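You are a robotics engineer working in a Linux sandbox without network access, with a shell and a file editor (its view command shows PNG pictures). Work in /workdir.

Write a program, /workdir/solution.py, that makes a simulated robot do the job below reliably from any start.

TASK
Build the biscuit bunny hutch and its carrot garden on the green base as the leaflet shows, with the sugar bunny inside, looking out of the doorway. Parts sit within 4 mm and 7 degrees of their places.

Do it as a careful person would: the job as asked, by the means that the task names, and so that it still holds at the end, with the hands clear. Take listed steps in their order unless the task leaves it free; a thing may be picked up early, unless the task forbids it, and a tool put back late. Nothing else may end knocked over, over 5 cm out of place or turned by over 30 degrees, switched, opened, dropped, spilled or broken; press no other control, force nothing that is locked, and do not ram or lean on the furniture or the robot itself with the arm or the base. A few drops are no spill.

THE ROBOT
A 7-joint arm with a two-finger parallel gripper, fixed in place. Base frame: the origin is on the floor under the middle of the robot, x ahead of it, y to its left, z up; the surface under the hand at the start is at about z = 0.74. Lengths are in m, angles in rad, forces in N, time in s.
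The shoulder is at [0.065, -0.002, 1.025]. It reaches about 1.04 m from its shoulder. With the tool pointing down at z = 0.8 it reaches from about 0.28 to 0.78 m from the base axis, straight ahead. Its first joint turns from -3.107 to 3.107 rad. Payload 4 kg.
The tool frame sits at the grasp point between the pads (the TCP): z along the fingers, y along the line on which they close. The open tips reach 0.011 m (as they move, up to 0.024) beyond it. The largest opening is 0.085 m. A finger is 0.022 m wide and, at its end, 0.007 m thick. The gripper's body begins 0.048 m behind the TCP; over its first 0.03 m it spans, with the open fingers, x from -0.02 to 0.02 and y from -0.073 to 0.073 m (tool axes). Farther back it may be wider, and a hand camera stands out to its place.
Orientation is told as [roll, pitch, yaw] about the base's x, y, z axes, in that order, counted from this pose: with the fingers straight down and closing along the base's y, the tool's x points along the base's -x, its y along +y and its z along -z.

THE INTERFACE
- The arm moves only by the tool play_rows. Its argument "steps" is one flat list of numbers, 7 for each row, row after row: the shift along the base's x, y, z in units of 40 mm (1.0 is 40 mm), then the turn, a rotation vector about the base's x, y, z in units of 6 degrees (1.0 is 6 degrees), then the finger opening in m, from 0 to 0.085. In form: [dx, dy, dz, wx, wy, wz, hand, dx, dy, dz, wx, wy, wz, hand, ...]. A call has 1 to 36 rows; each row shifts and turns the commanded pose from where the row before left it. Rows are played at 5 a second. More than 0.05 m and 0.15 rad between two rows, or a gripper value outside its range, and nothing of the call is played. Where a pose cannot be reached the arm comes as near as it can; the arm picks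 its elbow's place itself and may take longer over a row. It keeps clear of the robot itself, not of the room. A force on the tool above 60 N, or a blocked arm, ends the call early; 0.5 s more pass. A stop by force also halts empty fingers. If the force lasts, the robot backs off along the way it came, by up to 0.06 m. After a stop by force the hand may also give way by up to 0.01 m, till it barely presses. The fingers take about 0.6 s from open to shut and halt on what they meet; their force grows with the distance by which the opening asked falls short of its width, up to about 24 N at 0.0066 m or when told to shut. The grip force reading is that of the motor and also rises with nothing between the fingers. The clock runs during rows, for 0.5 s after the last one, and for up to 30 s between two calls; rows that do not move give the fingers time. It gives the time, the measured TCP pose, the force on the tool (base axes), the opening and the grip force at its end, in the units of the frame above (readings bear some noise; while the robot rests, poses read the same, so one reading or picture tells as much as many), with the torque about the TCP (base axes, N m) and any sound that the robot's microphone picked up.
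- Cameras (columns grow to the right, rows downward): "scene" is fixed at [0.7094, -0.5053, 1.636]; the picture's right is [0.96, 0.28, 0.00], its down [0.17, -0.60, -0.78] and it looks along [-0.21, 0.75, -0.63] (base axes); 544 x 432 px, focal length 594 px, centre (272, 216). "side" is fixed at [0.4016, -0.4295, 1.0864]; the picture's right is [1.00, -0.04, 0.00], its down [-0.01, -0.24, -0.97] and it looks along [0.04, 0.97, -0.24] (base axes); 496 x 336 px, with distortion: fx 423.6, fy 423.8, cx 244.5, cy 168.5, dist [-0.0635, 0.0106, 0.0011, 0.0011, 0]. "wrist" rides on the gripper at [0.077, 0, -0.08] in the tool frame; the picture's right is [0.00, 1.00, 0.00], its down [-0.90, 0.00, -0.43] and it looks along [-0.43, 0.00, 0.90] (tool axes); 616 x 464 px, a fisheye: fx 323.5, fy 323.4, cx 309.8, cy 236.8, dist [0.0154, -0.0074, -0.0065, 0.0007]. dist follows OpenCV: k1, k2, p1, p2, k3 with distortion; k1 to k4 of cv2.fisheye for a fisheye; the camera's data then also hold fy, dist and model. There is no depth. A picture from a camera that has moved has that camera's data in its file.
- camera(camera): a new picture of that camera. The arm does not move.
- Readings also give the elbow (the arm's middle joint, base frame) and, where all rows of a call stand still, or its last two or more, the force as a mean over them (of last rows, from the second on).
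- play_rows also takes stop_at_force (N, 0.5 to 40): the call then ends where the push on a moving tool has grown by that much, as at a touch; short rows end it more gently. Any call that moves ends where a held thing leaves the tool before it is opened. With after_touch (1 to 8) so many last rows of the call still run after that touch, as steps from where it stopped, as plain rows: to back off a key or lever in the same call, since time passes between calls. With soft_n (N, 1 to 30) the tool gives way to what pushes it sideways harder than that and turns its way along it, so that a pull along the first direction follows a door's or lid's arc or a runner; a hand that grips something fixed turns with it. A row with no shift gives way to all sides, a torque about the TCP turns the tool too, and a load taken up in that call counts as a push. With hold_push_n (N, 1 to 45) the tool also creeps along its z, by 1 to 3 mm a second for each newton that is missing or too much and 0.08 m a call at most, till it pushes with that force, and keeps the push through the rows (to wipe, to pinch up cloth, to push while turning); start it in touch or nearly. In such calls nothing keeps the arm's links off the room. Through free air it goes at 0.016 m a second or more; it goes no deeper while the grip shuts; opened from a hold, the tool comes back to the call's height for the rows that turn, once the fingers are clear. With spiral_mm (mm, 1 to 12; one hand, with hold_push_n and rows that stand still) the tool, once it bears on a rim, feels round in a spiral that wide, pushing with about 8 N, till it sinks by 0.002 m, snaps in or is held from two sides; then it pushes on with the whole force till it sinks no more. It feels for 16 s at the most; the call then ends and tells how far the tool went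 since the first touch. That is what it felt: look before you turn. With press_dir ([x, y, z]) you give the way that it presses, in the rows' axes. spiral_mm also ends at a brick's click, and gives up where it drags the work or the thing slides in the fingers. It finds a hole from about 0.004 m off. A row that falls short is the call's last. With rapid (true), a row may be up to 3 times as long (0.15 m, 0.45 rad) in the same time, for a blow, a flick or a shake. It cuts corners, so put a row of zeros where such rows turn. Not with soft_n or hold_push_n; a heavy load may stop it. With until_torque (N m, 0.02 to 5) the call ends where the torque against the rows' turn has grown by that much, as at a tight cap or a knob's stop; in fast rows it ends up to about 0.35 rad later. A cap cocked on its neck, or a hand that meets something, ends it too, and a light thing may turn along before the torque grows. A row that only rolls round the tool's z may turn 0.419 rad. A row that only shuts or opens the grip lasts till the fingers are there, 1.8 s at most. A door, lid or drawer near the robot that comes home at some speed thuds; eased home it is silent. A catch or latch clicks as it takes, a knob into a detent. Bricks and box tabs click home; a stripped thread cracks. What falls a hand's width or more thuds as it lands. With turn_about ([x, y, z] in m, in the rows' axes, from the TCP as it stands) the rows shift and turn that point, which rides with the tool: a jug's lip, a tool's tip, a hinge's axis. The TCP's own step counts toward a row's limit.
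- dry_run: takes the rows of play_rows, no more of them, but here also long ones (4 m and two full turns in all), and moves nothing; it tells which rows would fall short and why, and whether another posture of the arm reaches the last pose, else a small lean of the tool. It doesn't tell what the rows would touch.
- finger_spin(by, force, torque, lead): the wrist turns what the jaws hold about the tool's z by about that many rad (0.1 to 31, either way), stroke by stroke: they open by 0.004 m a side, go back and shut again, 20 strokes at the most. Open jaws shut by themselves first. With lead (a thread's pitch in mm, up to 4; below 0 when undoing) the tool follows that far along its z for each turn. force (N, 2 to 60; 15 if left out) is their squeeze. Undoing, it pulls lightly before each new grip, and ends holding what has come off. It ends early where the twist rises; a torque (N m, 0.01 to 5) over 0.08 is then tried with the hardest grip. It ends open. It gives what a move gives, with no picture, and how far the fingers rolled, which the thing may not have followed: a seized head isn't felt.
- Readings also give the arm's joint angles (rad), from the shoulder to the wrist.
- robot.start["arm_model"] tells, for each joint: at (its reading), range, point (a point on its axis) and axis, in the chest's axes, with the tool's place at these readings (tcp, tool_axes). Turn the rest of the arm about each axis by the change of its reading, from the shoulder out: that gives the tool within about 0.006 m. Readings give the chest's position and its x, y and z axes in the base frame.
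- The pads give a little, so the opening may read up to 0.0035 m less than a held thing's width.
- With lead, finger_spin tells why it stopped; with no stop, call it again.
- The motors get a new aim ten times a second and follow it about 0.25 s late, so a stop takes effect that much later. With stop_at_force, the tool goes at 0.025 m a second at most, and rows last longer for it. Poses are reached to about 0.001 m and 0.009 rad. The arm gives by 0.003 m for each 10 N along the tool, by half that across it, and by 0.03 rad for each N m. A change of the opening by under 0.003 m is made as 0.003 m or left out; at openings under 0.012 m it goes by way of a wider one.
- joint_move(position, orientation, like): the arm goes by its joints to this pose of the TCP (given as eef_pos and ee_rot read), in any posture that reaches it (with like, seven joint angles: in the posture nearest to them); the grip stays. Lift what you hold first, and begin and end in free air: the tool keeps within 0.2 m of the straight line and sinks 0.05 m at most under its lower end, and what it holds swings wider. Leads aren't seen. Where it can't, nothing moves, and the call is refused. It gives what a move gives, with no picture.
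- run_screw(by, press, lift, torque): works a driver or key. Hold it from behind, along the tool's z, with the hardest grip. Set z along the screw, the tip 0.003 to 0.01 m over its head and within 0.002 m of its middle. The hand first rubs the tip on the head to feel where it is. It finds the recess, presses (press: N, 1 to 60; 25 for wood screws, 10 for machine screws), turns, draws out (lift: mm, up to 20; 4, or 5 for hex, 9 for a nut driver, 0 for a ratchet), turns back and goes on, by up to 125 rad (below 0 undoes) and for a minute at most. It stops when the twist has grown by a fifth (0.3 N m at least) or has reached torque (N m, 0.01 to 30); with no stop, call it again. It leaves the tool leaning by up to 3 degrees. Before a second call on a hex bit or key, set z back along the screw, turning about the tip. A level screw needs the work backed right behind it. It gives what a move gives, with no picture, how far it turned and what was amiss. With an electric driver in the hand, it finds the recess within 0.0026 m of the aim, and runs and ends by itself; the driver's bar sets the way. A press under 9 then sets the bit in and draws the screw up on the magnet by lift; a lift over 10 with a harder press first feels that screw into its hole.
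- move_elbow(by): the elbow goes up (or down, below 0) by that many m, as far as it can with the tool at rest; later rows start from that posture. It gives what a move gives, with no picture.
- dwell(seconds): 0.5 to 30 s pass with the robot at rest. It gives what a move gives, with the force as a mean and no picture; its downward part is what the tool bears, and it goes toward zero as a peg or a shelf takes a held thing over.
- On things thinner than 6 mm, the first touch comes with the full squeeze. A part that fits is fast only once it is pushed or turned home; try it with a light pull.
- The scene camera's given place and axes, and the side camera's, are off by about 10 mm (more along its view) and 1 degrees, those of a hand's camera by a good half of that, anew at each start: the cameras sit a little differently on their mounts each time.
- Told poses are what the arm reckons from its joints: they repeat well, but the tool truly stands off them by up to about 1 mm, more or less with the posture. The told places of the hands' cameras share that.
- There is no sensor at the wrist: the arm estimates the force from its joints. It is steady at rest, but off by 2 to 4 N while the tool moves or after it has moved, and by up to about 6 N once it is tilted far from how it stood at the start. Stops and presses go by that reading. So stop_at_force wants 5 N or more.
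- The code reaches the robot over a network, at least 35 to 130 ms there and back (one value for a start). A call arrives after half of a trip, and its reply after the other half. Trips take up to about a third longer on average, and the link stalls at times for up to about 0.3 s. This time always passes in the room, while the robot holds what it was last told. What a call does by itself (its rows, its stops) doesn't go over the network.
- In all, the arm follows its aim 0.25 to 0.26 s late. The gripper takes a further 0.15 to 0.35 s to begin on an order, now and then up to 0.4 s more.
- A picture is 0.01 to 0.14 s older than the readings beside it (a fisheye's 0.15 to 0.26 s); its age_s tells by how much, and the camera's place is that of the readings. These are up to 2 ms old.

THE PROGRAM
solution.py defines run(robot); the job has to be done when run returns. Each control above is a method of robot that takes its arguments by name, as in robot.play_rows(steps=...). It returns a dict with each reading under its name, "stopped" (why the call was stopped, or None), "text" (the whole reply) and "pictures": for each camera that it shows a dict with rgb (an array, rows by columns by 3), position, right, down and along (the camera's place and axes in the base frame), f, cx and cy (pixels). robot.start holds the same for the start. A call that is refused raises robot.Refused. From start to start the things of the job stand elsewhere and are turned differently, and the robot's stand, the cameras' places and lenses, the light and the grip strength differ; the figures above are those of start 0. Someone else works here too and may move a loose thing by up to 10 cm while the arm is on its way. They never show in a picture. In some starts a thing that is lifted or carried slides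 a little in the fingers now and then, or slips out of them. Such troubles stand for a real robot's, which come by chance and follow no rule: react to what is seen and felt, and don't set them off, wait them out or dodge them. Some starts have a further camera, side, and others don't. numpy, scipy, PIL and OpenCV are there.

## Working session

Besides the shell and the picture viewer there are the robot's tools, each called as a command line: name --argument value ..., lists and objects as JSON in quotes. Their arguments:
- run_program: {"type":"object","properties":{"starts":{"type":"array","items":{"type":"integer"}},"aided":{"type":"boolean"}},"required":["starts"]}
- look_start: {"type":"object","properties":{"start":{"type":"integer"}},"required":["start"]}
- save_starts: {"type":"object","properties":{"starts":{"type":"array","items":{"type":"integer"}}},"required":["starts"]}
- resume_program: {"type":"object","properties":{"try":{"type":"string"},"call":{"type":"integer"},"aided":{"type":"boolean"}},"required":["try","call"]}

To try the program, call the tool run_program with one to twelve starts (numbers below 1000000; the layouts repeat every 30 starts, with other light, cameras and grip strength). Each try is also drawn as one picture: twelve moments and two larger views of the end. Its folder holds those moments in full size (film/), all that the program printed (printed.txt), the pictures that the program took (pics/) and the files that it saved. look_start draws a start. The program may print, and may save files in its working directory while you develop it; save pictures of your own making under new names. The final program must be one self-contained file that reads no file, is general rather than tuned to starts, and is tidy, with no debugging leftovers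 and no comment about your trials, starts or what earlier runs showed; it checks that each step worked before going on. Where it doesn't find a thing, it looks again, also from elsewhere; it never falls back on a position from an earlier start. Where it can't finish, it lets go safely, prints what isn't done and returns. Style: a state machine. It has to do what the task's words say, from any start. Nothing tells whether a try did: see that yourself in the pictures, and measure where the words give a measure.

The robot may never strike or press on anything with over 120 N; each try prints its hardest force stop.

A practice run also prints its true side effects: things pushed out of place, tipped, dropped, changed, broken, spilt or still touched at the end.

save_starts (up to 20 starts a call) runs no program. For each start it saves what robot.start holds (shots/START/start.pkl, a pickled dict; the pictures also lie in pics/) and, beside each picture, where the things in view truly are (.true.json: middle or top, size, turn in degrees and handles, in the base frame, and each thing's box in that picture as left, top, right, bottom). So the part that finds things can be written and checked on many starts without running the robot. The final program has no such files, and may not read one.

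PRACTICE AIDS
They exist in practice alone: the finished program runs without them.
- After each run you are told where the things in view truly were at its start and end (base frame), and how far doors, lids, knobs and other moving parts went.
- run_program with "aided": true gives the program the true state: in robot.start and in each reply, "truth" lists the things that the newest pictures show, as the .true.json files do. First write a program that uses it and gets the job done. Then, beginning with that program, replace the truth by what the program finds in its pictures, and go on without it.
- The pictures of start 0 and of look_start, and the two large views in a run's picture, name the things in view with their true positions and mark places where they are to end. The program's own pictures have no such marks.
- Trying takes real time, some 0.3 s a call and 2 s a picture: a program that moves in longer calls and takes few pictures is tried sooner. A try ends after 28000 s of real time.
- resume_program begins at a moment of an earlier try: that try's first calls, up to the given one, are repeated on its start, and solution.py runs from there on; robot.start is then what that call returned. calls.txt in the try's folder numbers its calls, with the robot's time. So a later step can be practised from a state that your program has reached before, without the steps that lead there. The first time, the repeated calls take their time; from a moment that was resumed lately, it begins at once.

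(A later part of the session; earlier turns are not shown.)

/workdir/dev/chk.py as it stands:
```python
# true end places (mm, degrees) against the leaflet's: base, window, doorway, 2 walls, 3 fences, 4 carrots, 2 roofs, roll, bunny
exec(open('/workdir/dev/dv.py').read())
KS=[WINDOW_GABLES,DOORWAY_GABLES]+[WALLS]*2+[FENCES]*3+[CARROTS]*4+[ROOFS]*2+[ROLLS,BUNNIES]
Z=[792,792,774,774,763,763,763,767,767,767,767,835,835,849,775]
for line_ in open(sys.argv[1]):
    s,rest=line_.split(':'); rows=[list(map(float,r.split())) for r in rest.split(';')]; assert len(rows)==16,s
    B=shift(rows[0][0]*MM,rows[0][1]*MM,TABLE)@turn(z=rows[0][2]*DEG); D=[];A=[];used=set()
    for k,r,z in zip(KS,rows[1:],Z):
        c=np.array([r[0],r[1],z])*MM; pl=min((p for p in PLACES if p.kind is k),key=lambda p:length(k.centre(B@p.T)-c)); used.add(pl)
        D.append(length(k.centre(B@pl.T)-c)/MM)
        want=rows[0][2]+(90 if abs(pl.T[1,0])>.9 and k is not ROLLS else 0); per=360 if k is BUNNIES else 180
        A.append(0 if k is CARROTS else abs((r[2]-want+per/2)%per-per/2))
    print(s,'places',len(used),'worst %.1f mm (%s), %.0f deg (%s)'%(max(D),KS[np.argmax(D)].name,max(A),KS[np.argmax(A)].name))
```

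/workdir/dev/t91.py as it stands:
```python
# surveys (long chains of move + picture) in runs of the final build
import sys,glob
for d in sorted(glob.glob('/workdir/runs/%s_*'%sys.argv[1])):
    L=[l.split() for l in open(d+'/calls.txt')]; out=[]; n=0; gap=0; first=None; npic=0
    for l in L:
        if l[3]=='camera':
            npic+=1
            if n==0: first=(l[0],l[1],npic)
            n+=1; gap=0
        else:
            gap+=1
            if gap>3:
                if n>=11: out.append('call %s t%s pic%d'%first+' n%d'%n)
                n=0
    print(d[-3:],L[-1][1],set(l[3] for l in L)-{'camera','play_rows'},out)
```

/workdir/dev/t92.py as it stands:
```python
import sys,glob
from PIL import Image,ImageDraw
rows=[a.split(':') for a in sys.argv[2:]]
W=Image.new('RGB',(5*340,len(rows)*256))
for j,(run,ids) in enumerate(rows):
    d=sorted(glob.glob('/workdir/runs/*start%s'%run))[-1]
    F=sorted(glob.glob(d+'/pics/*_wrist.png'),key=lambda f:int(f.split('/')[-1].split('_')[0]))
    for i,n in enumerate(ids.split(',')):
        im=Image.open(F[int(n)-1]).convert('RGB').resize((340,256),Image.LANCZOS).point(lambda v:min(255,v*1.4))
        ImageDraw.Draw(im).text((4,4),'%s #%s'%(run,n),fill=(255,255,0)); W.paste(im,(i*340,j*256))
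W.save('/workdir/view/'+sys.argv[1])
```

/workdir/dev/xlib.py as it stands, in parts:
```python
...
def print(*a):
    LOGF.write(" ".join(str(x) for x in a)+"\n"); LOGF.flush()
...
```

run_program --starts '[350,351,352,353,354,355,356,357,358,359]' --aided false

```text
start 350: the program ran to its end; ended at 748 s after 427 calls; force stops 0; side effects: none; picture: runs/040_start350/film.png
truly, at the start (base frame, m): garden base middle [0.695, 0.18, 0.748], turned -90.0 degrees; window gable middle [0.671, 0.486, 0.792], turned -57.0 degrees; doorway gable middle [0.629, 0.459, 0.792], turned -57.0 degrees; biscuit wall middle [0.587, 0.432, 0.774], turned -57.0 degrees; biscuit wall middle [0.544, 0.406, 0.774], turned -57.0 degrees; sugar fence middle [0.741, -0.046, 0.763], turned -95.0 degrees; sugar fence middle [0.703, -0.042, 0.763], turned -95.0 degrees; sugar fence middle [0.666, -0.039, 0.763], turned -95.0 degrees; marzipan carrot middle [0.643, -0.172, 0.763], turned 94.0 degrees; marzipan carrot middle [0.464, 0.206, 0.763], turned -133.0 degrees; marzipan carrot middle [0.476, -0.067, 0.763], turned 85.0 degrees; marzipan carrot middle [0.52, -0.151, 0.763], turned 15.0 degrees; biscuit roof middle [0.545, 0.288, 0.757], turned -89.0 degrees; biscuit roof middle [0.547, 0.203, 0.757], turned -89.0 degrees; wafer roll middle [0.513, 0.132, 0.751], turned -66.0 degrees; sugar bunny middle [0.589, 0.131, 0.77], turned 148.0 degrees
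truly, at the end (base frame, m): garden base middle [0.695, 0.18, 0.748], turned -90.0 degrees; window gable middle [0.732, 0.241, 0.792], turned -90.0 degrees; doorway gable middle [0.658, 0.241, 0.792], turned 90.0 degrees; biscuit wall middle [0.695, 0.201, 0.774], turned 180.0 degrees; biscuit wall middle [0.694, 0.279, 0.774], turned -180.0 degrees; sugar fence middle [0.644, 0.117, 0.763], turned -90.0 degrees; sugar fence middle [0.694, 0.068, 0.763], turned 0.0 degrees; sugar fence middle [0.745, 0.118, 0.763], turned -90.0 degrees; marzipan carrot middle [0.676, 0.1, 0.767], turned 145.0 degrees; marzipan carrot middle [0.676, 0.141, 0.767], turned 17.0 degrees; marzipan carrot middle [0.713, 0.141, 0.767], turned -110.0 degrees; marzipan carrot middle [0.714, 0.099, 0.767], turned 15.0 degrees; biscuit roof middle [0.694, 0.21, 0.835], turned -90.0 degrees; biscuit roof middle [0.693, 0.271, 0.835], turned -90.0 degrees; wafer roll middle [0.693, 0.241, 0.849], turned -90.0 degrees; sugar bunny middle [0.69, 0.24, 0.775], turned -89.0 degrees
The hutch and its garden are built.

start 351: the program ran to its end; ended at 1003 s after 531 calls; force stops 0; side effects: none; picture: runs/040_start351/film.png
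truly, at the start (base frame, m): garden base middle [0.444, 0.464, 0.748], turned -49.0 degrees; window gable middle [0.308, 0.662, 0.792], turned -47.0 degrees; doorway gable middle [0.271, 0.628, 0.792], turned -47.0 degrees; biscuit wall middle [0.234, 0.594, 0.774], turned -47.0 degrees; biscuit wall middle [0.198, 0.561, 0.774], turned -47.0 degrees; sugar fence middle [0.626, 0.343, 0.763], turned -45.0 degrees; sugar fence middle [0.599, 0.316, 0.763], turned -45.0 degrees; sugar fence middle [0.572, 0.289, 0.763], turned -45.0 degrees; marzipan carrot middle [0.398, 0.246, 0.768], turned -61.0 degrees; marzipan carrot middle [0.74, 0.288, 0.763], turned -176.0 degrees; marzipan carrot middle [0.484, 0.14, 0.763], turned -131.0 degrees; marzipan carrot middle [0.477, 0.29, 0.755], turned 52.0 degrees; biscuit roof middle [0.256, 0.43, 0.757], turned -44.0 degrees; biscuit roof middle [0.318, 0.372, 0.757], turned -44.0 degrees; wafer roll middle [0.162, 0.471, 0.746], turned -170.0 degrees; sugar bunny middle [0.453, 0.164, 0.765], turned -32.0 degrees
truly, at the end (base frame, m): garden base middle [0.444, 0.464, 0.748], turned -49.0 degrees; window gable middle [0.433, 0.534, 0.792], turned -49.0 degrees; doorway gable middle [0.377, 0.486, 0.792], turned -49.0 degrees; biscuit wall middle [0.431, 0.48, 0.774], turned -140.0 degrees; biscuit wall middle [0.379, 0.538, 0.774], turned -139.0 degrees; sugar fence middle [0.523, 0.45, 0.763], turned 131.0 degrees; sugar fence middle [0.448, 0.384, 0.763], turned 131.0 degrees; sugar fence middle [0.518, 0.38, 0.763], turned -140.0 degrees; marzipan carrot middle [0.457, 0.421, 0.767], turned 119.0 degrees; marzipan carrot middle [0.481, 0.391, 0.767], turned 80.0 degrees; marzipan carrot middle [0.511, 0.415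, 0.767], turned -130.0 degrees; marzipan carrot middle [0.485, 0.446, 0.767], turned -112.0 degrees; biscuit roof middle [0.384, 0.532, 0.835], turned -49.0 degrees; biscuit roof middle [0.425, 0.486, 0.835], turned -49.0 degrees; wafer roll middle [0.404, 0.509, 0.849], turned 131.0 degrees; sugar bunny middle [0.402, 0.505, 0.775], turned -50.0 degrees
The hutch and its garden are built.

start 352: the program ran to its end; ended at 942 s after 510 calls; force stops 0; side effects: none; picture: runs/040_start352/film.png
truly, at the start (base frame, m): garden base middle [0.433, 0.477, 0.748], turned -48.0 degrees; window gable middle [0.284, 0.636, 0.792], turned -65.0 degrees; doorway gable middle [0.239, 0.615, 0.792], turned -65.0 degrees; biscuit wall middle [0.194, 0.593, 0.774], turned -65.0 degrees; biscuit wall middle [0.149, 0.572, 0.774], turned -65.0 degrees; sugar fence middle [0.607, 0.325, 0.763], turned -43.0 degrees; sugar fence middle [0.581, 0.297, 0.763], turned -43.0 degrees; sugar fence middle [0.555, 0.269, 0.763], turned -43.0 degrees; marzipan carrot middle [0.601, 0.16, 0.763], turned -155.0 degrees; marzipan carrot middle [0.758, 0.423, 0.763], turned -172.0 degrees; marzipan carrot middle [0.414, 0.192, 0.763], turned -24.0 degrees; marzipan carrot middle [0.691, 0.208, 0.763], turned 99.0 degrees; biscuit roof middle [0.258, 0.442, 0.757], turned -45.0 degrees; biscuit roof middle [0.318, 0.382, 0.757], turned -45.0 degrees; wafer roll middle [0.366, 0.334, 0.751], turned -45.0 degrees; sugar bunny middle [0.389, 0.242, 0.77], turned -175.0 degrees
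truly, at the end (base frame, m): garden base middle [0.433, 0.477, 0.748], turned -48.0 degrees; window gable middle [0.421, 0.546, 0.792], turned 131.0 degrees; doorway gable middle [0.365, 0.497, 0.792], turned -48.0 degrees; biscuit wall middle [0.419, 0.492, 0.774], turned -138.0 degrees; biscuit wall middle [0.368, 0.551, 0.774], turned -138.0 degrees; sugar fence middle [0.508, 0.394, 0.763], turned -138.0 degrees; sugar fence middle [0.438, 0.397, 0.763], turned 132.0 degrees; sugar fence middle [0.512, 0.463, 0.763], turned 132.0 degrees; marzipan carrot middle [0.445, 0.435, 0.767], turned 27.0 degrees; marzipan carrot middle [0.473, 0.405, 0.767], turned -6.0 degrees; marzipan carrot middle [0.474, 0.459, 0.767], turned 140.0 degrees; marzipan carrot middle [0.501, 0.43, 0.767], turned 99.0 degrees; biscuit roof middle [0.413, 0.499, 0.835], turned -49.0 degrees; biscuit roof middle [0.374, 0.545, 0.835], turned -49.0 degrees; wafer roll middle [0.393, 0.522, 0.849], turned -49.0 degrees; sugar bunny middle [0.389, 0.519, 0.775], turned -47.0 degrees
The hutch and its garden are built.

start 353: the program ran to its end; ended at 805 s after 452 calls; force stops 0; side effects: none; picture: runs/040_start353/film.png
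truly, at the start (base frame, m): garden base middle [0.455, 0.518, 0.748], turned -46.0 degrees; window gable middle [0.292, 0.706, 0.792], turned -54.0 degrees; doorway gable middle [0.252, 0.676, 0.792], turned -54.0 degrees; biscuit wall middle [0.212, 0.646, 0.774], turned -54.0 degrees; biscuit wall middle [0.172, 0.616, 0.774], turned -54.0 degrees; sugar fence middle [0.673, 0.378, 0.763], turned -47.0 degrees; sugar fence middle [0.645, 0.352, 0.763], turned -47.0 degrees; sugar fence middle [0.617, 0.326, 0.763], turned -47.0 degrees; marzipan carrot middle [0.543, 0.378, 0.763], turned -99.0 degrees; marzipan carrot middle [0.603, 0.445, 0.763], turned 19.0 degrees; marzipan carrot middle [0.592, 0.18, 0.763], turned 177.0 degrees; marzipan carrot middle [0.556, 0.214, 0.763], turned 60.0 degrees; biscuit roof middle [0.234, 0.482, 0.757], turned 129.0 degrees; biscuit roof middle [0.336, 0.417, 0.757], turned -50.0 degrees; wafer roll middle [0.379, 0.365, 0.751], turned -50.0 degrees; sugar bunny middle [0.396, 0.3, 0.77], turned -110.0 degrees
truly, at the end (base frame, m): garden base middle [0.455, 0.518, 0.748], turned -46.0 degrees; window gable middle [0.44, 0.588, 0.792], turned -46.0 degrees; doorway gable middle [0.387, 0.535, 0.792], turned 134.0 degrees; biscuit wall middle [0.441, 0.532, 0.774], turned 44.0 degrees; biscuit wall middle [0.387, 0.589, 0.774], turned -136.0 degrees; sugar fence middle [0.462, 0.438, 0.763], turned 134.0 degrees; sugar fence middle [0.532, 0.436, 0.763], turned -136.0 degrees; sugar fence middle [0.534, 0.507, 0.763], turned 134.0 degrees; marzipan carrot middle [0.524, 0.472, 0.767], turned -98.0 degrees; marzipan carrot middle [0.497, 0.447, 0.767], turned 65.0 degrees; marzipan carrot middle [0.497, 0.502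, 0.767], turned -17.0 degrees; marzipan carrot middle [0.469, 0.475, 0.767], turned -121.0 degrees; biscuit roof middle [0.434, 0.539, 0.835], turned -45.0 degrees; biscuit roof middle [0.391, 0.582, 0.835], turned 135.0 degrees; wafer roll middle [0.413, 0.561, 0.849], turned -45.0 degrees; sugar bunny middle [0.41, 0.558, 0.775], turned -44.0 degrees
The hutch and its garden are built.

start 354: the program ran to its end; ended at 988 s after 511 calls; force stops 0; side effects: none; picture: runs/040_start354/film.png
truly, at the start (base frame, m): garden base middle [0.423, 0.472, 0.748], turned -46.0 degrees; window gable middle [0.266, 0.67, 0.792], turned -54.0 degrees; doorway gable middle [0.225, 0.64, 0.792], turned -54.0 degrees; biscuit wall middle [0.184, 0.611, 0.774], turned -54.0 degrees; biscuit wall middle [0.144, 0.582, 0.774], turned -54.0 degrees; sugar fence middle [0.605, 0.344, 0.763], turned -45.0 degrees; sugar fence middle [0.578, 0.317, 0.763], turned -45.0 degrees; sugar fence middle [0.552, 0.29, 0.763], turned -45.0 degrees; marzipan carrot middle [0.453, 0.152, 0.763], turned 97.0 degrees; marzipan carrot middle [0.739, 0.411, 0.763], turned -140.0 degrees; marzipan carrot middle [0.57, 0.148, 0.763], turned -12.0 degrees; marzipan carrot middle [0.693, 0.327, 0.763], turned 71.0 degrees; biscuit roof middle [0.21, 0.413, 0.756], turned 34.0 degrees; biscuit roof middle [0.318, 0.382, 0.757], turned -45.0 degrees; wafer roll middle [0.376, 0.284, 0.751], turned 13.0 degrees; sugar bunny middle [0.634, 0.192, 0.765], turned 142.0 degrees
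truly, at the end (base frame, m): garden base middle [0.423, 0.471, 0.748], turned -46.0 degrees; window gable middle [0.409, 0.54, 0.792], turned 133.0 degrees; doorway gable middle [0.355, 0.489, 0.792], turned 133.0 degrees; biscuit wall middle [0.409, 0.486, 0.774], turned -136.0 degrees; biscuit wall middle [0.355, 0.542, 0.774], turned -136.0 degrees; sugar fence middle [0.501, 0.39, 0.763], turned -136.0 degrees; sugar fence middle [0.431, 0.391, 0.763], turned 134.0 degrees; sugar fence middle [0.503, 0.461, 0.763], turned 134.0 degrees; marzipan carrot middle [0.465, 0.455, 0.767], turned -99.0 degrees; marzipan carrot middle [0.466, 0.4, 0.767], turned -4.0 degrees; marzipan carrot middle [0.438, 0.429, 0.767], turned 168.0 degrees; marzipan carrot middle [0.493, 0.426, 0.767], turned 71.0 degrees; biscuit roof middle [0.361, 0.536, 0.835], turned -47.0 degrees; biscuit roof middle [0.403, 0.492, 0.835], turned 133.0 degrees; wafer roll middle [0.382, 0.514, 0.849], turned 133.0 degrees; sugar bunny middle [0.379, 0.511, 0.775], turned -45.0 degrees
The hutch and its garden are built.

start 355: the program ran to its end; ended at 1043 s after 561 calls; force stops 0; side effects: none; picture: runs/040_start355/film.png
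truly, at the start (base frame, m): garden base middle [0.42, 0.493, 0.748], turned -43.0 degrees; window gable middle [0.272, 0.662, 0.792], turned -48.0 degrees; doorway gable middle [0.235, 0.628, 0.792], turned -48.0 degrees; biscuit wall middle [0.198, 0.595, 0.774], turned -48.0 degrees; biscuit wall middle [0.161, 0.561, 0.774], turned -48.0 degrees; sugar fence middle [0.622, 0.314, 0.763], turned -46.0 degrees; sugar fence middle [0.594, 0.287, 0.763], turned -46.0 degrees; sugar fence middle [0.567, 0.261, 0.763], turned -46.0 degrees; marzipan carrot middle [0.667, 0.166, 0.763], turned -35.0 degrees; marzipan carrot middle [0.538, 0.318, 0.763], turned -65.0 degrees; marzipan carrot middle [0.679, 0.346, 0.763], turned 129.0 degrees; marzipan carrot middle [0.535, 0.388, 0.763], turned -144.0 degrees; biscuit roof middle [0.24, 0.452, 0.757], turned -48.0 degrees; biscuit roof middle [0.298, 0.389, 0.757], turned -48.0 degrees; wafer roll middle [0.347, 0.308, 0.751], turned 42.0 degrees; sugar bunny middle [0.41, 0.33, 0.77], turned 142.0 degrees
truly, at the end (base frame, m): garden base middle [0.42, 0.493, 0.748], turned -43.0 degrees; window gable middle [0.402, 0.56, 0.792], turned 137.0 degrees; doorway gable middle [0.352, 0.507, 0.792], turned -43.0 degrees; biscuit wall middle [0.405, 0.507, 0.774], turned -133.0 degrees; biscuit wall middle [0.348, 0.56, 0.774], turned -133.0 degrees; sugar fence middle [0.432, 0.414, 0.763], turned 137.0 degrees; sugar fence middle [0.5, 0.487, 0.763], turned 137.0 degrees; sugar fence middle [0.502, 0.416, 0.763], turned -133.0 degrees; marzipan carrot middle [0.466, 0.423, 0.767], turned 12.0 degrees; marzipan carrot middle [0.436, 0.452, 0.767], turned 61.0 degrees; marzipan carrot middle [0.491, 0.451, 0.767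], turned 128.0 degrees; marzipan carrot middle [0.462, 0.479, 0.767], turned 131.0 degrees; biscuit roof middle [0.399, 0.513, 0.835], turned 137.0 degrees; biscuit roof middle [0.354, 0.554, 0.835], turned 137.0 degrees; wafer roll middle [0.376, 0.533, 0.849], turned 137.0 degrees; sugar bunny middle [0.373, 0.529, 0.775], turned -42.0 degrees
The hutch and its garden are built.

start 356: the program ran to its end; ended at 793 s after 445 calls; force stops 0; side effects: bh front broken; picture: runs/040_start356/film.png
truly, at the start (base frame, m): garden base middle [0.478, 0.496, 0.748], turned -49.0 degrees; window gable middle [0.327, 0.683, 0.792], turned -74.0 degrees; doorway gable middle [0.279, 0.669, 0.792], turned -74.0 degrees; biscuit wall middle [0.23, 0.656, 0.774], turned -74.0 degrees; biscuit wall middle [0.182, 0.643, 0.774], turned -74.0 degrees; sugar fence middle [0.65, 0.36, 0.763], turned -46.0 degrees; sugar fence middle [0.622, 0.334, 0.763], turned -46.0 degrees; sugar fence middle [0.595, 0.307, 0.763], turned -46.0 degrees; marzipan carrot middle [0.607, 0.146, 0.763], turned -126.0 degrees; marzipan carrot middle [0.641, 0.189, 0.763], turned 44.0 degrees; marzipan carrot middle [0.41, 0.317, 0.768], turned -38.0 degrees; marzipan carrot middle [0.452, 0.245, 0.763], turned 164.0 degrees; biscuit roof middle [0.153, 0.529, 0.752], turned -130.0 degrees; biscuit roof middle [0.356, 0.385, 0.757], turned 47.0 degrees; wafer roll middle [0.264, 0.458, 0.751], turned 132.0 degrees; sugar bunny middle [0.712, 0.216, 0.765], turned 81.0 degrees
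truly, at the end (base frame, m): garden base middle [0.478, 0.496, 0.748], turned -49.0 degrees; window gable middle [0.467, 0.564, 0.792], turned -49.0 degrees; doorway gable middle [0.411, 0.517, 0.792], turned -49.0 degrees; biscuit wall middle [0.464, 0.512, 0.774], turned -139.0 degrees; biscuit wall middle [0.414, 0.571, 0.774], turned -139.0 degrees; sugar fence middle [0.551, 0.41, 0.763], turned -139.0 degrees; sugar fence middle [0.481, 0.415, 0.763], turned 131.0 degrees; sugar fence middle [0.556, 0.481, 0.763], turned 131.0 degrees; marzipan carrot middle [0.491, 0.453, 0.767], turned 54.0 degrees; marzipan carrot middle [0.519, 0.478, 0.767], turned -150.0 degrees; marzipan carrot middle [0.516, 0.422, 0.767], turned 7.0 degrees; marzipan carrot middle [0.545, 0.447, 0.767], turned 165.0 degrees; biscuit roof middle [0.419, 0.563, 0.835], turned 130.0 degrees; biscuit roof middle [0.458, 0.517, 0.835], turned 130.0 degrees; wafer roll middle [0.438, 0.54, 0.849], turned 130.0 degrees; sugar bunny middle [0.435, 0.538, 0.775], turned -49.0 degrees
The hutch and its garden are built.

start 357: the program ran to its end; ended at 843 s after 461 calls; force stops 0; side effects: none; picture: runs/040_start357/film.png
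truly, at the start (base frame, m): garden base middle [0.35, 0.549, 0.748], turned -48.0 degrees; window gable middle [0.161, 0.731, 0.792], turned -45.0 degrees; doorway gable middle [0.125, 0.695, 0.792], turned -45.0 degrees; biscuit wall middle [0.09, 0.66, 0.774], turned -45.0 degrees; biscuit wall middle [0.055, 0.624, 0.774], turned -45.0 degrees; sugar fence middle [0.555, 0.414, 0.763], turned -45.0 degrees; sugar fence middle [0.528, 0.387, 0.763], turned -45.0 degrees; sugar fence middle [0.501, 0.36, 0.763], turned -45.0 degrees; marzipan carrot middle [0.515, 0.252, 0.763], turned -24.0 degrees; marzipan carrot middle [0.653, 0.443, 0.763], turned 55.0 degrees; marzipan carrot middle [0.429, 0.203, 0.763], turned 58.0 degrees; marzipan carrot middle [0.258, 0.329, 0.763], turned 127.0 degrees; biscuit roof middle [0.187, 0.513, 0.757], turned -45.0 degrees; biscuit roof middle [0.247, 0.453, 0.757], turned -45.0 degrees; wafer roll middle [0.336, 0.286, 0.749], turned -160.0 degrees; sugar bunny middle [0.293, 0.365, 0.77], turned 94.0 degrees
truly, at the end (base frame, m): garden base middle [0.35, 0.549, 0.748], turned -48.0 degrees; window gable middle [0.337, 0.618, 0.792], turned -48.0 degrees; doorway gable middle [0.282, 0.569, 0.792], turned -48.0 degrees; biscuit wall middle [0.336, 0.565, 0.774], turned 43.0 degrees; biscuit wall middle [0.282, 0.622, 0.774], turned -137.0 degrees; sugar fence middle [0.424, 0.466, 0.763], turned -138.0 degrees; sugar fence middle [0.354, 0.471, 0.763], turned 132.0 degrees; sugar fence middle [0.429, 0.536, 0.763], turned 132.0 degrees; marzipan carrot middle [0.39, 0.532, 0.767], turned 140.0 degrees; marzipan carrot middle [0.39, 0.477, 0.767], turned -170.0 degrees; marzipan carrot middle [0.363, 0.507, 0.767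], turned -122.0 degrees; marzipan carrot middle [0.418, 0.503, 0.767], turned 127.0 degrees; biscuit roof middle [0.33, 0.571, 0.835], turned -48.0 degrees; biscuit roof middle [0.29, 0.617, 0.835], turned 132.0 degrees; wafer roll middle [0.309, 0.593, 0.849], turned -48.0 degrees; sugar bunny middle [0.307, 0.591, 0.775], turned -49.0 degrees
The hutch and its garden are built.

start 358: the program ran to its end; ended at 895 s after 515 calls; force stops 0; side effects: none; picture: runs/040_start358/film.png
truly, at the start (base frame, m): garden base middle [0.307, 0.589, 0.748], turned -43.0 degrees; window gable middle [0.137, 0.788, 0.792], turned -36.0 degrees; doorway gable middle [0.108, 0.748, 0.792], turned -36.0 degrees; biscuit wall middle [0.079, 0.707, 0.774], turned -36.0 degrees; biscuit wall middle [0.049, 0.667, 0.774], turned -36.0 degrees; sugar fence middle [0.483, 0.426, 0.763], turned -48.0 degrees; sugar fence middle [0.455, 0.401, 0.763], turned -48.0 degrees; sugar fence middle [0.426, 0.376, 0.763], turned -48.0 degrees; marzipan carrot middle [0.308, 0.422, 0.768], turned 126.0 degrees; marzipan carrot middle [0.21, 0.381, 0.763], turned 148.0 degrees; marzipan carrot middle [0.461, 0.289, 0.763], turned -32.0 degrees; marzipan carrot middle [0.586, 0.339, 0.763], turned -179.0 degrees; biscuit roof middle [0.152, 0.548, 0.757], turned -45.0 degrees; biscuit roof middle [0.212, 0.488, 0.757], turned -45.0 degrees; wafer roll middle [0.26, 0.441, 0.751], turned -45.0 degrees; sugar bunny middle [0.523, 0.235, 0.765], turned -90.0 degrees
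truly, at the end (base frame, m): garden base middle [0.307, 0.589, 0.748], turned -43.0 degrees; window gable middle [0.289, 0.656, 0.792], turned -44.0 degrees; doorway gable middle [0.238, 0.603, 0.792], turned 136.0 degrees; biscuit wall middle [0.292, 0.604, 0.774], turned -134.0 degrees; biscuit wall middle [0.235, 0.658, 0.774], turned -134.0 degrees; sugar fence middle [0.388, 0.512, 0.763], turned 47.0 degrees; sugar fence middle [0.317, 0.51, 0.763], turned -44.0 degrees; sugar fence middle [0.386, 0.582, 0.763], turned -44.0 degrees; marzipan carrot middle [0.349, 0.574, 0.767], turned -69.0 degrees; marzipan carrot middle [0.352, 0.519, 0.767], turned -167.0 degrees; marzipan carrot middle [0.323, 0.546, 0.767], turned 148.0 degrees; marzipan carrot middle [0.378, 0.547, 0.767], turned -179.0 degrees; biscuit roof middle [0.285, 0.608, 0.835], turned 136.0 degrees; biscuit roof middle [0.241, 0.65, 0.835], turned 136.0 degrees; wafer roll middle [0.264, 0.63, 0.849], turned -44.0 degrees; sugar bunny middle [0.259, 0.626, 0.775], turned -42.0 degrees
The hutch and its garden are built.

start 359: the program ran to its end; ended at 809 s after 444 calls; force stops 0; side effects: none; picture: runs/040_start359/film.png
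truly, at the start (base frame, m): garden base middle [0.392, 0.524, 0.748], turned -45.0 degrees; window gable middle [0.231, 0.666, 0.792], turned -84.0 degrees; doorway gable middle [0.181, 0.661, 0.792], turned -84.0 degrees; biscuit wall middle [0.131, 0.655, 0.774], turned -84.0 degrees; biscuit wall middle [0.081, 0.65, 0.774], turned -84.0 degrees; sugar fence middle [0.59, 0.378, 0.763], turned -45.0 degrees; sugar fence middle [0.564, 0.351, 0.763], turned -45.0 degrees; sugar fence middle [0.537, 0.325, 0.763], turned -45.0 degrees; marzipan carrot middle [0.373, 0.415, 0.763], turned 15.0 degrees; marzipan carrot middle [0.643, 0.426, 0.763], turned 111.0 degrees; marzipan carrot middle [0.416, 0.319, 0.763], turned 111.0 degrees; marzipan carrot middle [0.69, 0.346, 0.763], turned 141.0 degrees; biscuit roof middle [0.223, 0.477, 0.757], turned -45.0 degrees; biscuit roof middle [0.283, 0.417, 0.757], turned -45.0 degrees; wafer roll middle [0.104, 0.5, 0.746], turned 56.0 degrees; sugar bunny middle [0.406, 0.215, 0.765], turned 28.0 degrees
truly, at the end (base frame, m): garden base middle [0.392, 0.524, 0.748], turned -45.0 degrees; window gable middle [0.375, 0.593, 0.792], turned -45.0 degrees; doorway gable middle [0.323, 0.54, 0.792], turned -45.0 degrees; biscuit wall middle [0.377, 0.539, 0.774], turned -135.0 degrees; biscuit wall middle [0.322, 0.593, 0.774], turned -135.0 degrees; sugar fence middle [0.4, 0.445, 0.763], turned 135.0 degrees; sugar fence middle [0.471, 0.445, 0.763], turned -135.0 degrees; sugar fence middle [0.471, 0.516, 0.763], turned 135.0 degrees; marzipan carrot middle [0.407, 0.482, 0.767], turned -166.0 degrees; marzipan carrot middle [0.436, 0.453, 0.767], turned 127.0 degrees; marzipan carrot middle [0.434, 0.509,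 0.767], turned -83.0 degrees; marzipan carrot middle [0.463, 0.481, 0.767], turned 142.0 degrees; biscuit roof middle [0.327, 0.588, 0.835], turned 135.0 degrees; biscuit roof middle [0.37, 0.545, 0.835], turned 135.0 degrees; wafer roll middle [0.348, 0.566, 0.849], turned 135.0 degrees; sugar bunny middle [0.346, 0.563, 0.775], turned -43.0 degrees
The hutch and its garden are built.
```

```bash
cd /workdir && export OMP_NUM_THREADS=1 && cat > dev/end350.txt <<'EOF'
350:695 180 -90;732 241 -90;658 241 90;695 201 180;694 279 -180;644 117 -90;694 68 0;745 118 -90;676 100;676 141;713 141;714 99;694 210 -90;693 271 -90;693 241 -90;690 240 -89
351:444 464 -49;433 534 -49;377 486 -49;431 480 -140;379 538 -139;523 450 131;448 384 131;518 380 -140;457 421;481 391;511 415;485 446;384 532 -49;425 486 -49;404 509 131;402 505 -50
352:433 477 -48;421 546 131;365 497 -48;419 492 -138;368 551 -138;508 394 -138;438 397 132;512 463 132;445 435;473 405;474 459;501 430;413 499 -49;374 545 -49;393 522 -49;389 519 -47
353:455 518 -46;440 588 -46;387 535 134;441 532 44;387 589 -136;462 438 134;532 436 -136;534 507 134;524 472;497 447;497 502;469 475;434 539 -45;391 582 135;413 561 -45;410 558 -44
354:423 471 -46;409 540 133;355 489 133;409 486 -136;355 542 -136;501 390 -136;431 391 134;503 461 134;465 455;466 400;438 429;493 426;361 536 -47;403 492 133;382 514 133;379 511 -45
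355:420 493 -43;402 560 137;352 507 -43;405 507 -133;348 560 -133;432 414 137;500 487 137;502 416 -133;466 423;436 452;491 451;462 479;399 513 137;354 554 137;376 533 137;373 529 -42
356:478 496 -49;467 564 -49;411 517 -49;464 512 -139;414 571 -139;551 410 -139;481 415 131;556 481 131;491 453;519 478;516 422;545 447;419 563 130;458 517 130;438 540 130;435 538 -49
357:350 549 -48;337 618 -48;282 569 -48;336 565 43;282 622 -137;424 466 -138;354 471 132;429 536 132;390 532;390 477;363 507;418 503;330 571 -48;290 617 132;309 593 -48;307 591 -49
358:307 589 -43;289 656 -44;238 603 136;292 604 -134;235 658 -134;388 512 47;317 510 -44;386 582 -44;349 574;352 519;323 546;378 547;285 608 136;241 650 136;264 630 -44;259 626 -42
359:392 524 -45;375 593 -45;323 540 -45;377 539 -135;322 593 -135;400 445 135;471 445 -135;471 516 135;407 482;436 453;434 509;463 481;327 588 135;370 545 135;348 566 135;346 563 -43
EOF
python dev/chk.py dev/end350.txt; python dev/t91.py 040; sed -n 125,235p runs/040_start356/calls.txt | awk '{printf "%s@%s%s ", $1,$2,($4=="camera"?"C":"")}'; echo; cat src/f_arm.py
```

```text
350 places 15 worst 2.2 mm (wafer roll), 1 deg (sugar bunny)
351 places 15 worst 1.7 mm (sugar bunny), 1 deg (biscuit wall)
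352 places 15 worst 1.8 mm (biscuit roof), 1 deg (window gable)
353 places 15 worst 1.7 mm (marzipan carrot), 2 deg (sugar bunny)
354 places 15 worst 1.2 mm (marzipan carrot), 1 deg (window gable)
355 places 15 worst 2.0 mm (sugar bunny), 1 deg (sugar bunny)
356 places 15 worst 1.7 mm (window gable), 1 deg (biscuit roof)
357 places 15 worst 1.9 mm (biscuit wall), 1 deg (biscuit wall)
358 places 15 worst 1.9 mm (marzipan carrot), 1 deg (window gable)
359 places 15 worst 1.6 mm (wafer roll), 2 deg (sugar bunny)
350 747.5 set() ['call 1 t0.1 pic1 n19']
351 1002.5 set() ['call 1 t0.1 pic1 n38']
352 942.0 set() ['call 1 t0.1 pic1 n19', 'call 126 t237.5 pic35 n20']
353 804.8 set() ['call 1 t0.1 pic1 n19']
354 987.5 set() ['call 1 t0.1 pic1 n19', 'call 80 t173.9 pic25 n18']
355 1042.9 set() ['call 1 t0.1 pic1 n19', 'call 52 t106.4 pic20 n20', 'call 335 t617.7 pic85 n18', 'call 474 t879.0 pic119 n19']
356 792.8 set() ['call 1 t0.1 pic1 n19']
357 843.3 set() ['call 1 t0.1 pic1 n19']
358 894.5 set() ['call 1 t0.1 pic1 n19']
359 808.7 set() ['call 1 t0.1 pic1 n19']
125@257.1 126@257.2C 127@259.5 128@263.5 129@263.6C 130@264.6 131@265.5 132@266.5 133@268.8 134@269.7 135@270.7 136@271.6 137@273.0 138@273.9 139@274.9 140@276.6 141@278.8 142@283.1 143@283.2C 144@284.2 145@285.1 146@286.1 147@288.6 148@290.2 149@291.5 150@291.6C 151@293.6 152@293.6C 153@297.2 154@299.4 155@299.4C 156@301.4 157@306.0 158@306.0C 159@307.1 160@308.0 161@309.0 162@311.3 163@312.2 164@313.2 165@314.1 166@315.9 167@318.0 168@321.8 169@321.8C 170@322.8 171@323.8 172@326.3 173@328.1 174@329.4 175@329.5C 176@331.6 177@331.7C 178@335.3 179@337.7 180@337.7C 181@340.8 182@340.8C 183@348.3 184@348.3C 185@354.6 186@354.7C 187@357.1 188@361.3 189@361.4C 190@362.4 191@363.3 192@364.3 193@366.6 194@367.6 195@368.5 196@369.5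 197@371.2 198@373.2 199@378.7 200@378.7C 201@379.7 202@380.7 203@381.6 204@383.4 205@385.1 206@386.5 207@388.4 208@388.5C 209@394.3 210@396.3 211@396.4C 212@401.3 213@401.3C 214@403.7 215@407.9 216@407.9C 217@408.9 218@409.9 219@410.9 220@413.2 221@414.9 222@416.9 223@422.2 224@422.3C 225@423.3 226@424.2 227@425.2 228@426.9 229@428.7 230@430.1 231@432.0 232@432.0C 233@436.3 234@438.4 235@438.5C 


# ---------------------------------------------------------------------------------------------
# The arm
# ---------------------------------------------------------------------------------------------

SHOULDER = np.array([0.06, 0.0, 1.025])
UPPER_ARM, FOREARM, HAND = 0.4208, 0.3143, 0.3095
NEAREST, FARTHEST = 0.33, 0.729
DOWN = pose(np.diag([-1.0, 1.0, -1.0]))
CAMERA = shift(0.077, 0, -0.08) @ turn(y=-25.4 * DEG) @ turn(z=90 * DEG)


def wrist_of(T):
    return T[:3, 3] - HAND * T[:3, 2]


def posture(T):
    """With the elbow up: the wrist's distance from the shoulder, its bend and its roll."""
    to, axis = wrist_of(T) - SHOULDER, T[:3, 2]
    span, hinge = length(to), unit([-to[1], to[0], 0])
    dip = np.arccos(np.clip((span ** 2 + FOREARM ** 2 - UPPER_ARM ** 2) / (2 * span * FOREARM), -1, 1))
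    forearm = carry(turn(*hinge * dip), to / span)
    joint = np.cross(forearm, axis)
    side = 1.0 if joint @ hinge >= 0 else -1.0
    x, y = side * joint @ T[:3, :2]
    return span, side * np.arctan2(length(joint), forearm @ axis), np.arctan2(x, -y)


def reachable(T):
    span, bend, roll = posture(T)
    return NEAREST - 0.01 < span < FARTHEST + 0.002 and abs(bend) < 2.0 and abs(roll) < 2.85


def within_reach(T, pivot=None):
    """T, leaned about a point (its own origin if none) by as little as brings it within reach."""
    pivot = T[:3, 3] if pivot is None else pivot
    hand, arm = wrist_of(T) - pivot, SHOULDER - pivot
    a, b, span = length(hand), length(arm), length(hand - arm)
    angles = [np.arccos(np.clip((a * a + b * b - s * s) / (2 * a * b), -1, 1))
              for s in (span, np.clip(span, NEAREST, FARTHEST))]
    return turned_about(T, pivot, unit(np.cross(hand, arm)) * (angles[0] - angles[1]))


def leaned(T, pivot, most):
    """T, leaned sideways about a point till it is just within reach; None if that takes too much."""
    angles = np.linspace(-most, most, 81)
    angles = angles[np.argsort(np.abs(angles))]
    turns = angles[:, None] * unit(np.cross(T[:3, 1], UP))
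    wrists = pivot + Rotation.from_rotvec(turns).apply(wrist_of(T) - pivot)
    near = np.flatnonzero(np.linalg.norm(wrists - SHOULDER, axis=1) <= FARTHEST)
    return turned_about(T, pivot, turns[near[0]]) if len(near) else None


def raised(T, height):
    return shift(z=height) @ T


def lookout(bearing):
    """A pose high over the table."""
    return turn(z=bearing) @ shift(0.44, 0, TABLE + 0.4) @ turn(z=-60 * DEG) @ DOWN


def looking_at(point, ray, bearing, distance):
    """The tool pose, turned toward a bearing, whose camera sees a point along a ray."""
    T = turn(z=bearing) @ DOWN
    T = turn(*rotation_vector(T @ CAMERA @ upright_on(ray @ (T @ CAMERA)[:3, :3]) @ inverse(T @ CAMERA))) @ T
    T[:3, 3] = point - carry(T @ CAMERA, (0, 0, distance))
    return within_reach(T, point)


def ray_toward(bearing, slant):
    """The direction that is slanted from straight down toward a bearing."""
    return np.array([np.sin(slant) * np.cos(bearing), np.sin(slant) * np.sin(bearing), -np.cos(slant)])


def line(A, B, stride, swing=0.12):
    """Poses from A (left out) straight to B, at most a stride and a swing apart."""
    travel, spin = B[:3, 3] - A[:3, 3], rotation_vector(B @ inverse(A))
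    n = max(1, int(np.ceil(max(length(travel) / stride, length(spin) / swing))))
    return [pose((turn(*spin * i / n) @ A)[:3, :3], A[:3, 3] + travel * i / n) for i in range(1, n + 1)]


def bearing_of(T):
    return float(np.arctan2(*(wrist_of(T) - SHOULDER)[1::-1]))


def sweep_to(A, B, roll=None, pace=(0, 1), stride=0.035):
    """Poses from A to B that turn the wrist, now at this roll, the way that its range allows.

    With no roll given it takes the shorter way. The turn is made between the two shares of the travel in pace.
    """
    leans = [upright_on(-T[:3, 2]) for T in (A, B)]
    yaws = [heading(inverse(lean) @ T @ DOWN) for lean, T in zip(leans, (A, B))]
    wanted = 0.0 if roll is None else posture(B)[2] - roll + wrap(bearing_of(B) - bearing_of(A))
    spin = wanted + wrap(yaws[1] - yaws[0] - wanted)
    first, last = (rotation_vector(lean) for lean in leans)
    travel, poses = B[:3, 3] - A[:3, 3], []
    for start, end, before, after in ((0, pace[0], 0, 0), (*pace, 0, 1), (pace[1], 1, 1, 1)):
        swing = (abs(spin) + length(last - first)) * (after - before)
        n = int(np.ceil(max(length(travel) * (end - start) / stride, swing / 0.13, after - before)))
        for gone, turned in np.linspace((start, before), (end, after), n + 1)[1:]:
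            poses.append(shift(*A[:3, 3] + travel * gone) @ turn(*first + (last - first) * turned)
                         @ turn(z=yaws[0] + spin * turned) @ DOWN)
    return poses


class Interrupted(Exception):
    """A move ended early."""


class Dropped(Interrupted):
    """What the fingers held has slipped out."""


class Arm:
    """The robot's controls in terms of tool poses. misses: how many moves in a row have fallen short."""

    def __init__(self, robot):
        self.robot, self.misses = robot, 0
        self.read(robot.start)
        self.opening = min(self.gap, WIDE_OPEN)

    def read(self, reply):
        self.T = pose(Rotation.from_euler("xyz", reply["ee_rot"]).as_matrix(), reply["eef_pos"]) @ DOWN
        self.gap, self.grip = reply["finger_gap"], reply["grip_force"]
        self.waist, _, _, _, self.twist, self.bend, self.roll = reply["joint angles"]

    @property
    def is_contorted(self):
        """Whether the joints stand far from the posture that the plans reckon with."""
        flipped = abs(self.twist) > 2 or (self.bend < -0.9 and posture(self.T)[1] > 0)
        return flipped or abs(self.waist - bearing_of(self.T)) > 1.6 or self.misses > 1

    def rows(self, poses):
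        rows, last = [], self.T
        for goal in poses:
            for T in line(last, goal, 0.045, 0.145):
                rows.append([*(T[:3, 3] - last[:3, 3]) / 0.04, *rotation_vector(T @ inverse(last)) / (6 * DEG),
                             self.opening])
                last = T
        return np.array(rows)

    def play(self, poses, **options):
        """Goes through the poses; tells why it stopped early, if it did."""
        rows = self.rows(poses)
        for i in range(0, len(rows), 36):
            reply = self.robot.play_rows(steps=rows[i:i + 36].ravel().tolist(), **options)
            self.read(reply)
            if reply["stopped"] and "left the tool" in reply["stopped"]:
                raise Dropped(reply["stopped"])
            if reply["stopped"]:
                return reply["stopped"]
        return None

    def follow(self, poses):
        """Goes through the poses and comes to rest at the last."""
        stopped = self.play([*poses, poses[-1]])
        self.misses = 0 if stopped or self.is_at(poses[-1], 6 * MM, 3 * DEG) else self.misses + 1
        if stopped or self.misses:
            raise Interrupted(stopped or "the arm fell short")

    def is_at(self, T, distance, angle):
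        miss = offset(self.T, T)
        return length(miss[:3]) < distance and length(miss[3:]) < angle

    def settle(self, T, grasp=pose()):
        """Goes straight to a pose nearby, as exactly as the arm can; with a grasp, it minds the held part's foot."""
        foot = inverse(grasp)[:3, 3]
        for _ in range(3):
            if length(carry(T, foot) - carry(self.T, foot)) > 0.35 * MM or not self.is_at(T, MM, 0.3 * DEG):
                self.follow(line(self.T, T, 15 * MM))

    def feel(self, poses, force):
        """Goes slowly through the poses; tells whether a touch ended the move."""
        return bool(self.play(poses, stop_at_force=force))

    def back_off(self, height, force):
        """Goes up by feel, and eases the wrist if it is rolled to its end."""
        easing = turn(z=self.roll - np.clip(self.roll, -2.85, 2.85))
        self.feel(line(self.T, within_reach(raised(self.T, height)) @ easing, 5 * MM), force)

    def straighten(self, goals):
        """Goes by the joints, in free air, to the first of these upright poses that it can take with the elbow up."""
        for T in goals:
            angles = Rotation.from_matrix((T @ DOWN)[:3, :3]).as_euler("xyz")
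            like = [bearing_of(T), 0.2, 0.0, 1.3, 0.0, 1.6, float(posture(T)[2])]
            try:
                self.read(self.robot.joint_move(position=T[:3, 3].tolist(), orientation=angles.tolist(), like=like))
            except self.robot.Refused:
                continue
            self.misses = 0
            return
        raise Interrupted("the arm finds no way to its usual posture")

    def set_opening(self, opening):
        self.opening = float(np.clip(opening, 0, WIDE_OPEN))
        self.play([self.T] * 4)

    def snap(self):
        """A wrist picture, and the fingers as they stand in it."""
        return self.robot.camera(camera="wrist")["pictures"]["wrist"], [(fingers(self.gap), self.T)]
```

View /workdir/runs/040_start356/film.png

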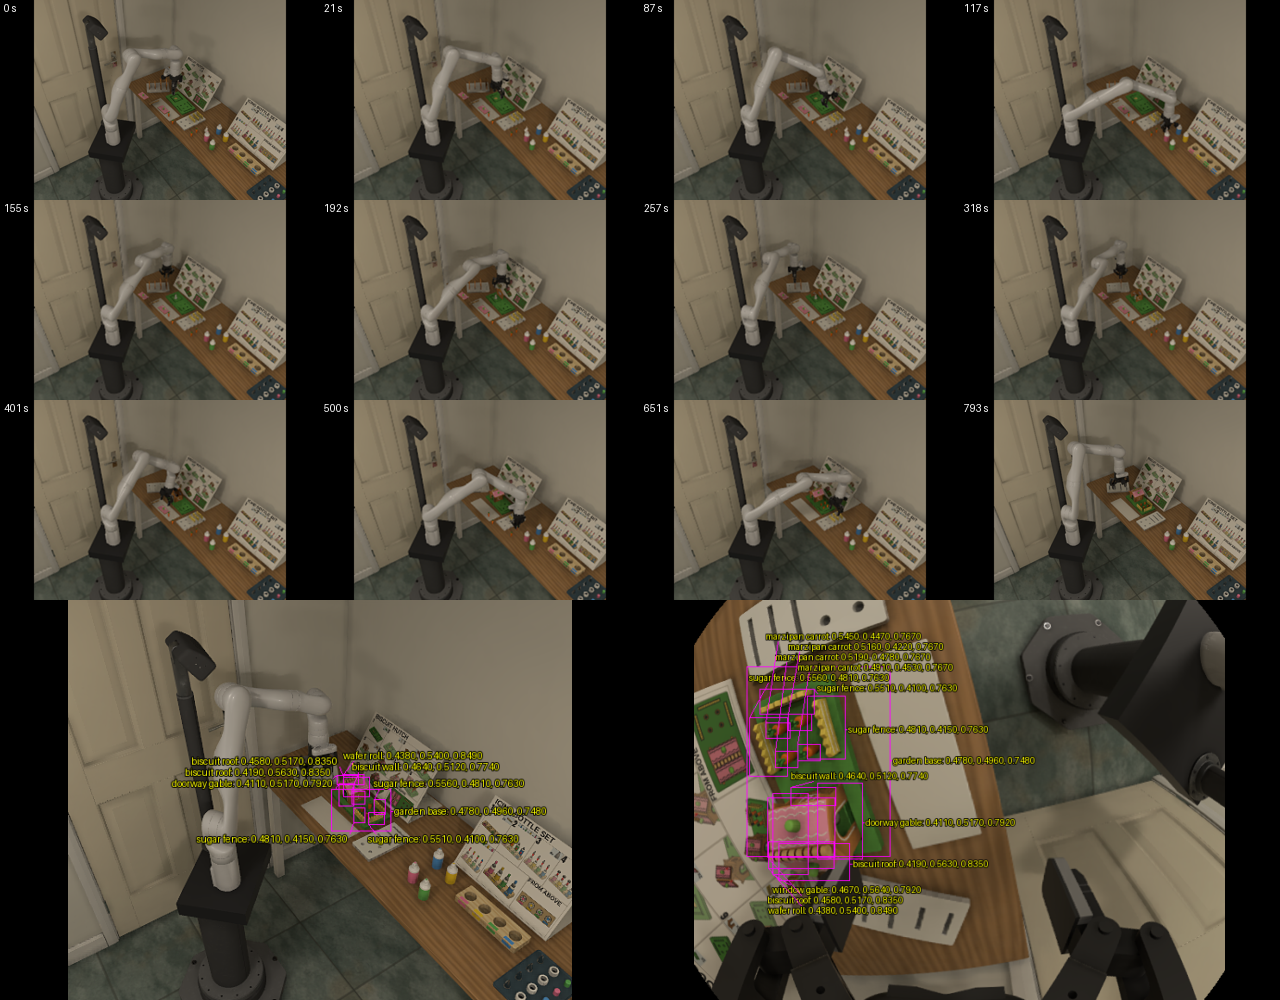

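```bash
cd /workdir && cat > solution.py <<'EOF'
def run(robot):
    print(robot.start["text"][:900])
EOF
grep -rl "broken" runs/*/printed.txt 2>/dev/null | head; python dev/t92.py e.png 356:41,42,43,44,45 356:46,47,48,49,50
```

```text
(no output)
```

resume_program --try "040_start356" --call 166

```text
start 356: the program ran to its end; ended at 316 s after 0 calls; force stops 0; side effects: bh front broken; bh front is still touched; picture: runs/041_start356/film.png
truly, at the start (base frame, m): garden base middle [0.478, 0.496, 0.748], turned -49.0 degrees; window gable middle [0.327, 0.683, 0.792], turned -74.0 degrees; doorway gable middle [0.279, 0.669, 0.792], turned -74.0 degrees; biscuit wall middle [0.23, 0.656, 0.774], turned -74.0 degrees; biscuit wall middle [0.182, 0.643, 0.774], turned -74.0 degrees; sugar fence middle [0.65, 0.36, 0.763], turned -46.0 degrees; sugar fence middle [0.622, 0.334, 0.763], turned -46.0 degrees; sugar fence middle [0.595, 0.307, 0.763], turned -46.0 degrees; marzipan carrot middle [0.607, 0.146, 0.763], turned -126.0 degrees; marzipan carrot middle [0.641, 0.189, 0.763], turned 44.0 degrees; marzipan carrot middle [0.41, 0.317, 0.768], turned -38.0 degrees; marzipan carrot middle [0.452, 0.245, 0.763], turned 164.0 degrees; biscuit roof middle [0.153, 0.529, 0.752], turned -130.0 degrees; biscuit roof middle [0.356, 0.385, 0.757], turned 47.0 degrees; wafer roll middle [0.264, 0.458, 0.751], turned 132.0 degrees; sugar bunny middle [0.712, 0.216, 0.765], turned 81.0 degrees
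truly, at the end (base frame, m): garden base middle [0.478, 0.496, 0.748], turned -49.0 degrees; window gable middle [0.466, 0.564, 0.792], turned -49.0 degrees; doorway gable middle [0.279, 0.669, 0.792], turned -74.0 degrees; biscuit wall middle [0.464, 0.512, 0.774], turned -139.0 degrees; biscuit wall middle [0.413, 0.571, 0.774], turned -139.0 degrees; sugar fence middle [0.65, 0.36, 0.763], turned -46.0 degrees; sugar fence middle [0.622, 0.334, 0.763], turned -46.0 degrees; sugar fence middle [0.595, 0.307, 0.763], turned -46.0 degrees; marzipan carrot middle [0.607, 0.146, 0.763], turned -126.0 degrees; marzipan carrot middle [0.641, 0.189, 0.763], turned 44.0 degrees; marzipan carrot middle [0.41, 0.317, 0.768], turned -38.0 degrees; marzipan carrot middle [0.452, 0.245, 0.763], turned 164.0 degrees; biscuit roof middle [0.153, 0.529, 0.752], turned -130.0 degrees; biscuit roof middle [0.356, 0.385, 0.757], turned 47.0 degrees; wafer roll middle [0.264, 0.458, 0.751], turned 132.0 degrees; sugar bunny middle [0.435, 0.538, 0.775], turned -49.0 degrees
time: 315.9
eef_pos: [0.2792, 0.6696, 0.8372]
ee_rot: [0.0, 0.004, -1.299]
force: [0.9, -1.8, -0.9]
mean force: [0.97, -1.78, -0.58]
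wrist_torque: [0.34, -0.06, -0.04]
finger_gap: 0.0036
grip_force: 38.9
joint angles: [1.264, 1.192, 0.054, 0.485, -0.052, 1.463, 0.606]
elbow: [0.184, 0.371, 1.18]
joints allow a turn about the tool's z of: [3.84, -2.618]
chest position: [-0.0, -0.0, 1.0247]
chest axes: [[1.0, 0.0, 0.0], [0.0, 1.0, 0.0], [0.0, 0.0, 1.0]]
```

resume_program --try "040_start356" --call 165

```text
start 356: the program ran to its end; ended at 314 s after 0 calls; force stops 0; side effects: none; picture: runs/042_start356/film.png
truly, at the start (base frame, m): garden base middle [0.478, 0.496, 0.748], turned -49.0 degrees; window gable middle [0.327, 0.683, 0.792], turned -74.0 degrees; doorway gable middle [0.279, 0.669, 0.792], turned -74.0 degrees; biscuit wall middle [0.23, 0.656, 0.774], turned -74.0 degrees; biscuit wall middle [0.182, 0.643, 0.774], turned -74.0 degrees; sugar fence middle [0.65, 0.36, 0.763], turned -46.0 degrees; sugar fence middle [0.622, 0.334, 0.763], turned -46.0 degrees; sugar fence middle [0.595, 0.307, 0.763], turned -46.0 degrees; marzipan carrot middle [0.607, 0.146, 0.763], turned -126.0 degrees; marzipan carrot middle [0.641, 0.189, 0.763], turned 44.0 degrees; marzipan carrot middle [0.41, 0.317, 0.768], turned -38.0 degrees; marzipan carrot middle [0.452, 0.245, 0.763], turned 164.0 degrees; biscuit roof middle [0.153, 0.529, 0.752], turned -130.0 degrees; biscuit roof middle [0.356, 0.385, 0.757], turned 47.0 degrees; wafer roll middle [0.264, 0.458, 0.751], turned 132.0 degrees; sugar bunny middle [0.712, 0.216, 0.765], turned 81.0 degrees
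truly, at the end (base frame, m): garden base middle [0.478, 0.496, 0.748], turned -49.0 degrees; window gable middle [0.466, 0.564, 0.792], turned -49.0 degrees; doorway gable middle [0.279, 0.67, 0.792], turned -74.0 degrees; biscuit wall middle [0.464, 0.512, 0.774], turned -139.0 degrees; biscuit wall middle [0.413, 0.571, 0.774], turned -139.0 degrees; sugar fence middle [0.65, 0.36, 0.763], turned -46.0 degrees; sugar fence middle [0.622, 0.334, 0.763], turned -46.0 degrees; sugar fence middle [0.595, 0.307, 0.763], turned -46.0 degrees; marzipan carrot middle [0.607, 0.146, 0.763], turned -126.0 degrees; marzipan carrot middle [0.641, 0.189, 0.763], turned 44.0 degrees; marzipan carrot middle [0.41, 0.317, 0.768], turned -38.0 degrees; marzipan carrot middle [0.452, 0.245, 0.763], turned 164.0 degrees; biscuit roof middle [0.153, 0.529, 0.752], turned -130.0 degrees; biscuit roof middle [0.356, 0.385, 0.757], turned 47.0 degrees; wafer roll middle [0.264, 0.458, 0.751], turned 132.0 degrees; sugar bunny middle [0.435, 0.538, 0.775], turned -49.0 degrees
time: 314.1
eef_pos: [0.2792, 0.6697, 0.8375]
ee_rot: [0.0, -0.005, -1.299]
force: [1.4, -1.7, 1.8]
wrist_torque: [0.25, -0.1, 0.03]
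finger_gap: 0.0196
grip_force: 0.1
joint angles: [1.265, 1.204, 0.058, 0.454, -0.051, 1.487, 0.604]
elbow: [0.1829, 0.373, 1.1751]
joints allow a turn about the tool's z of: [3.84, -2.618]
chest position: [-0.0, -0.0, 1.0247]
chest axes: [[1.0, 0.0, 0.0], [0.0, 1.0, 0.0], [0.0, 0.0, 1.0]]
```

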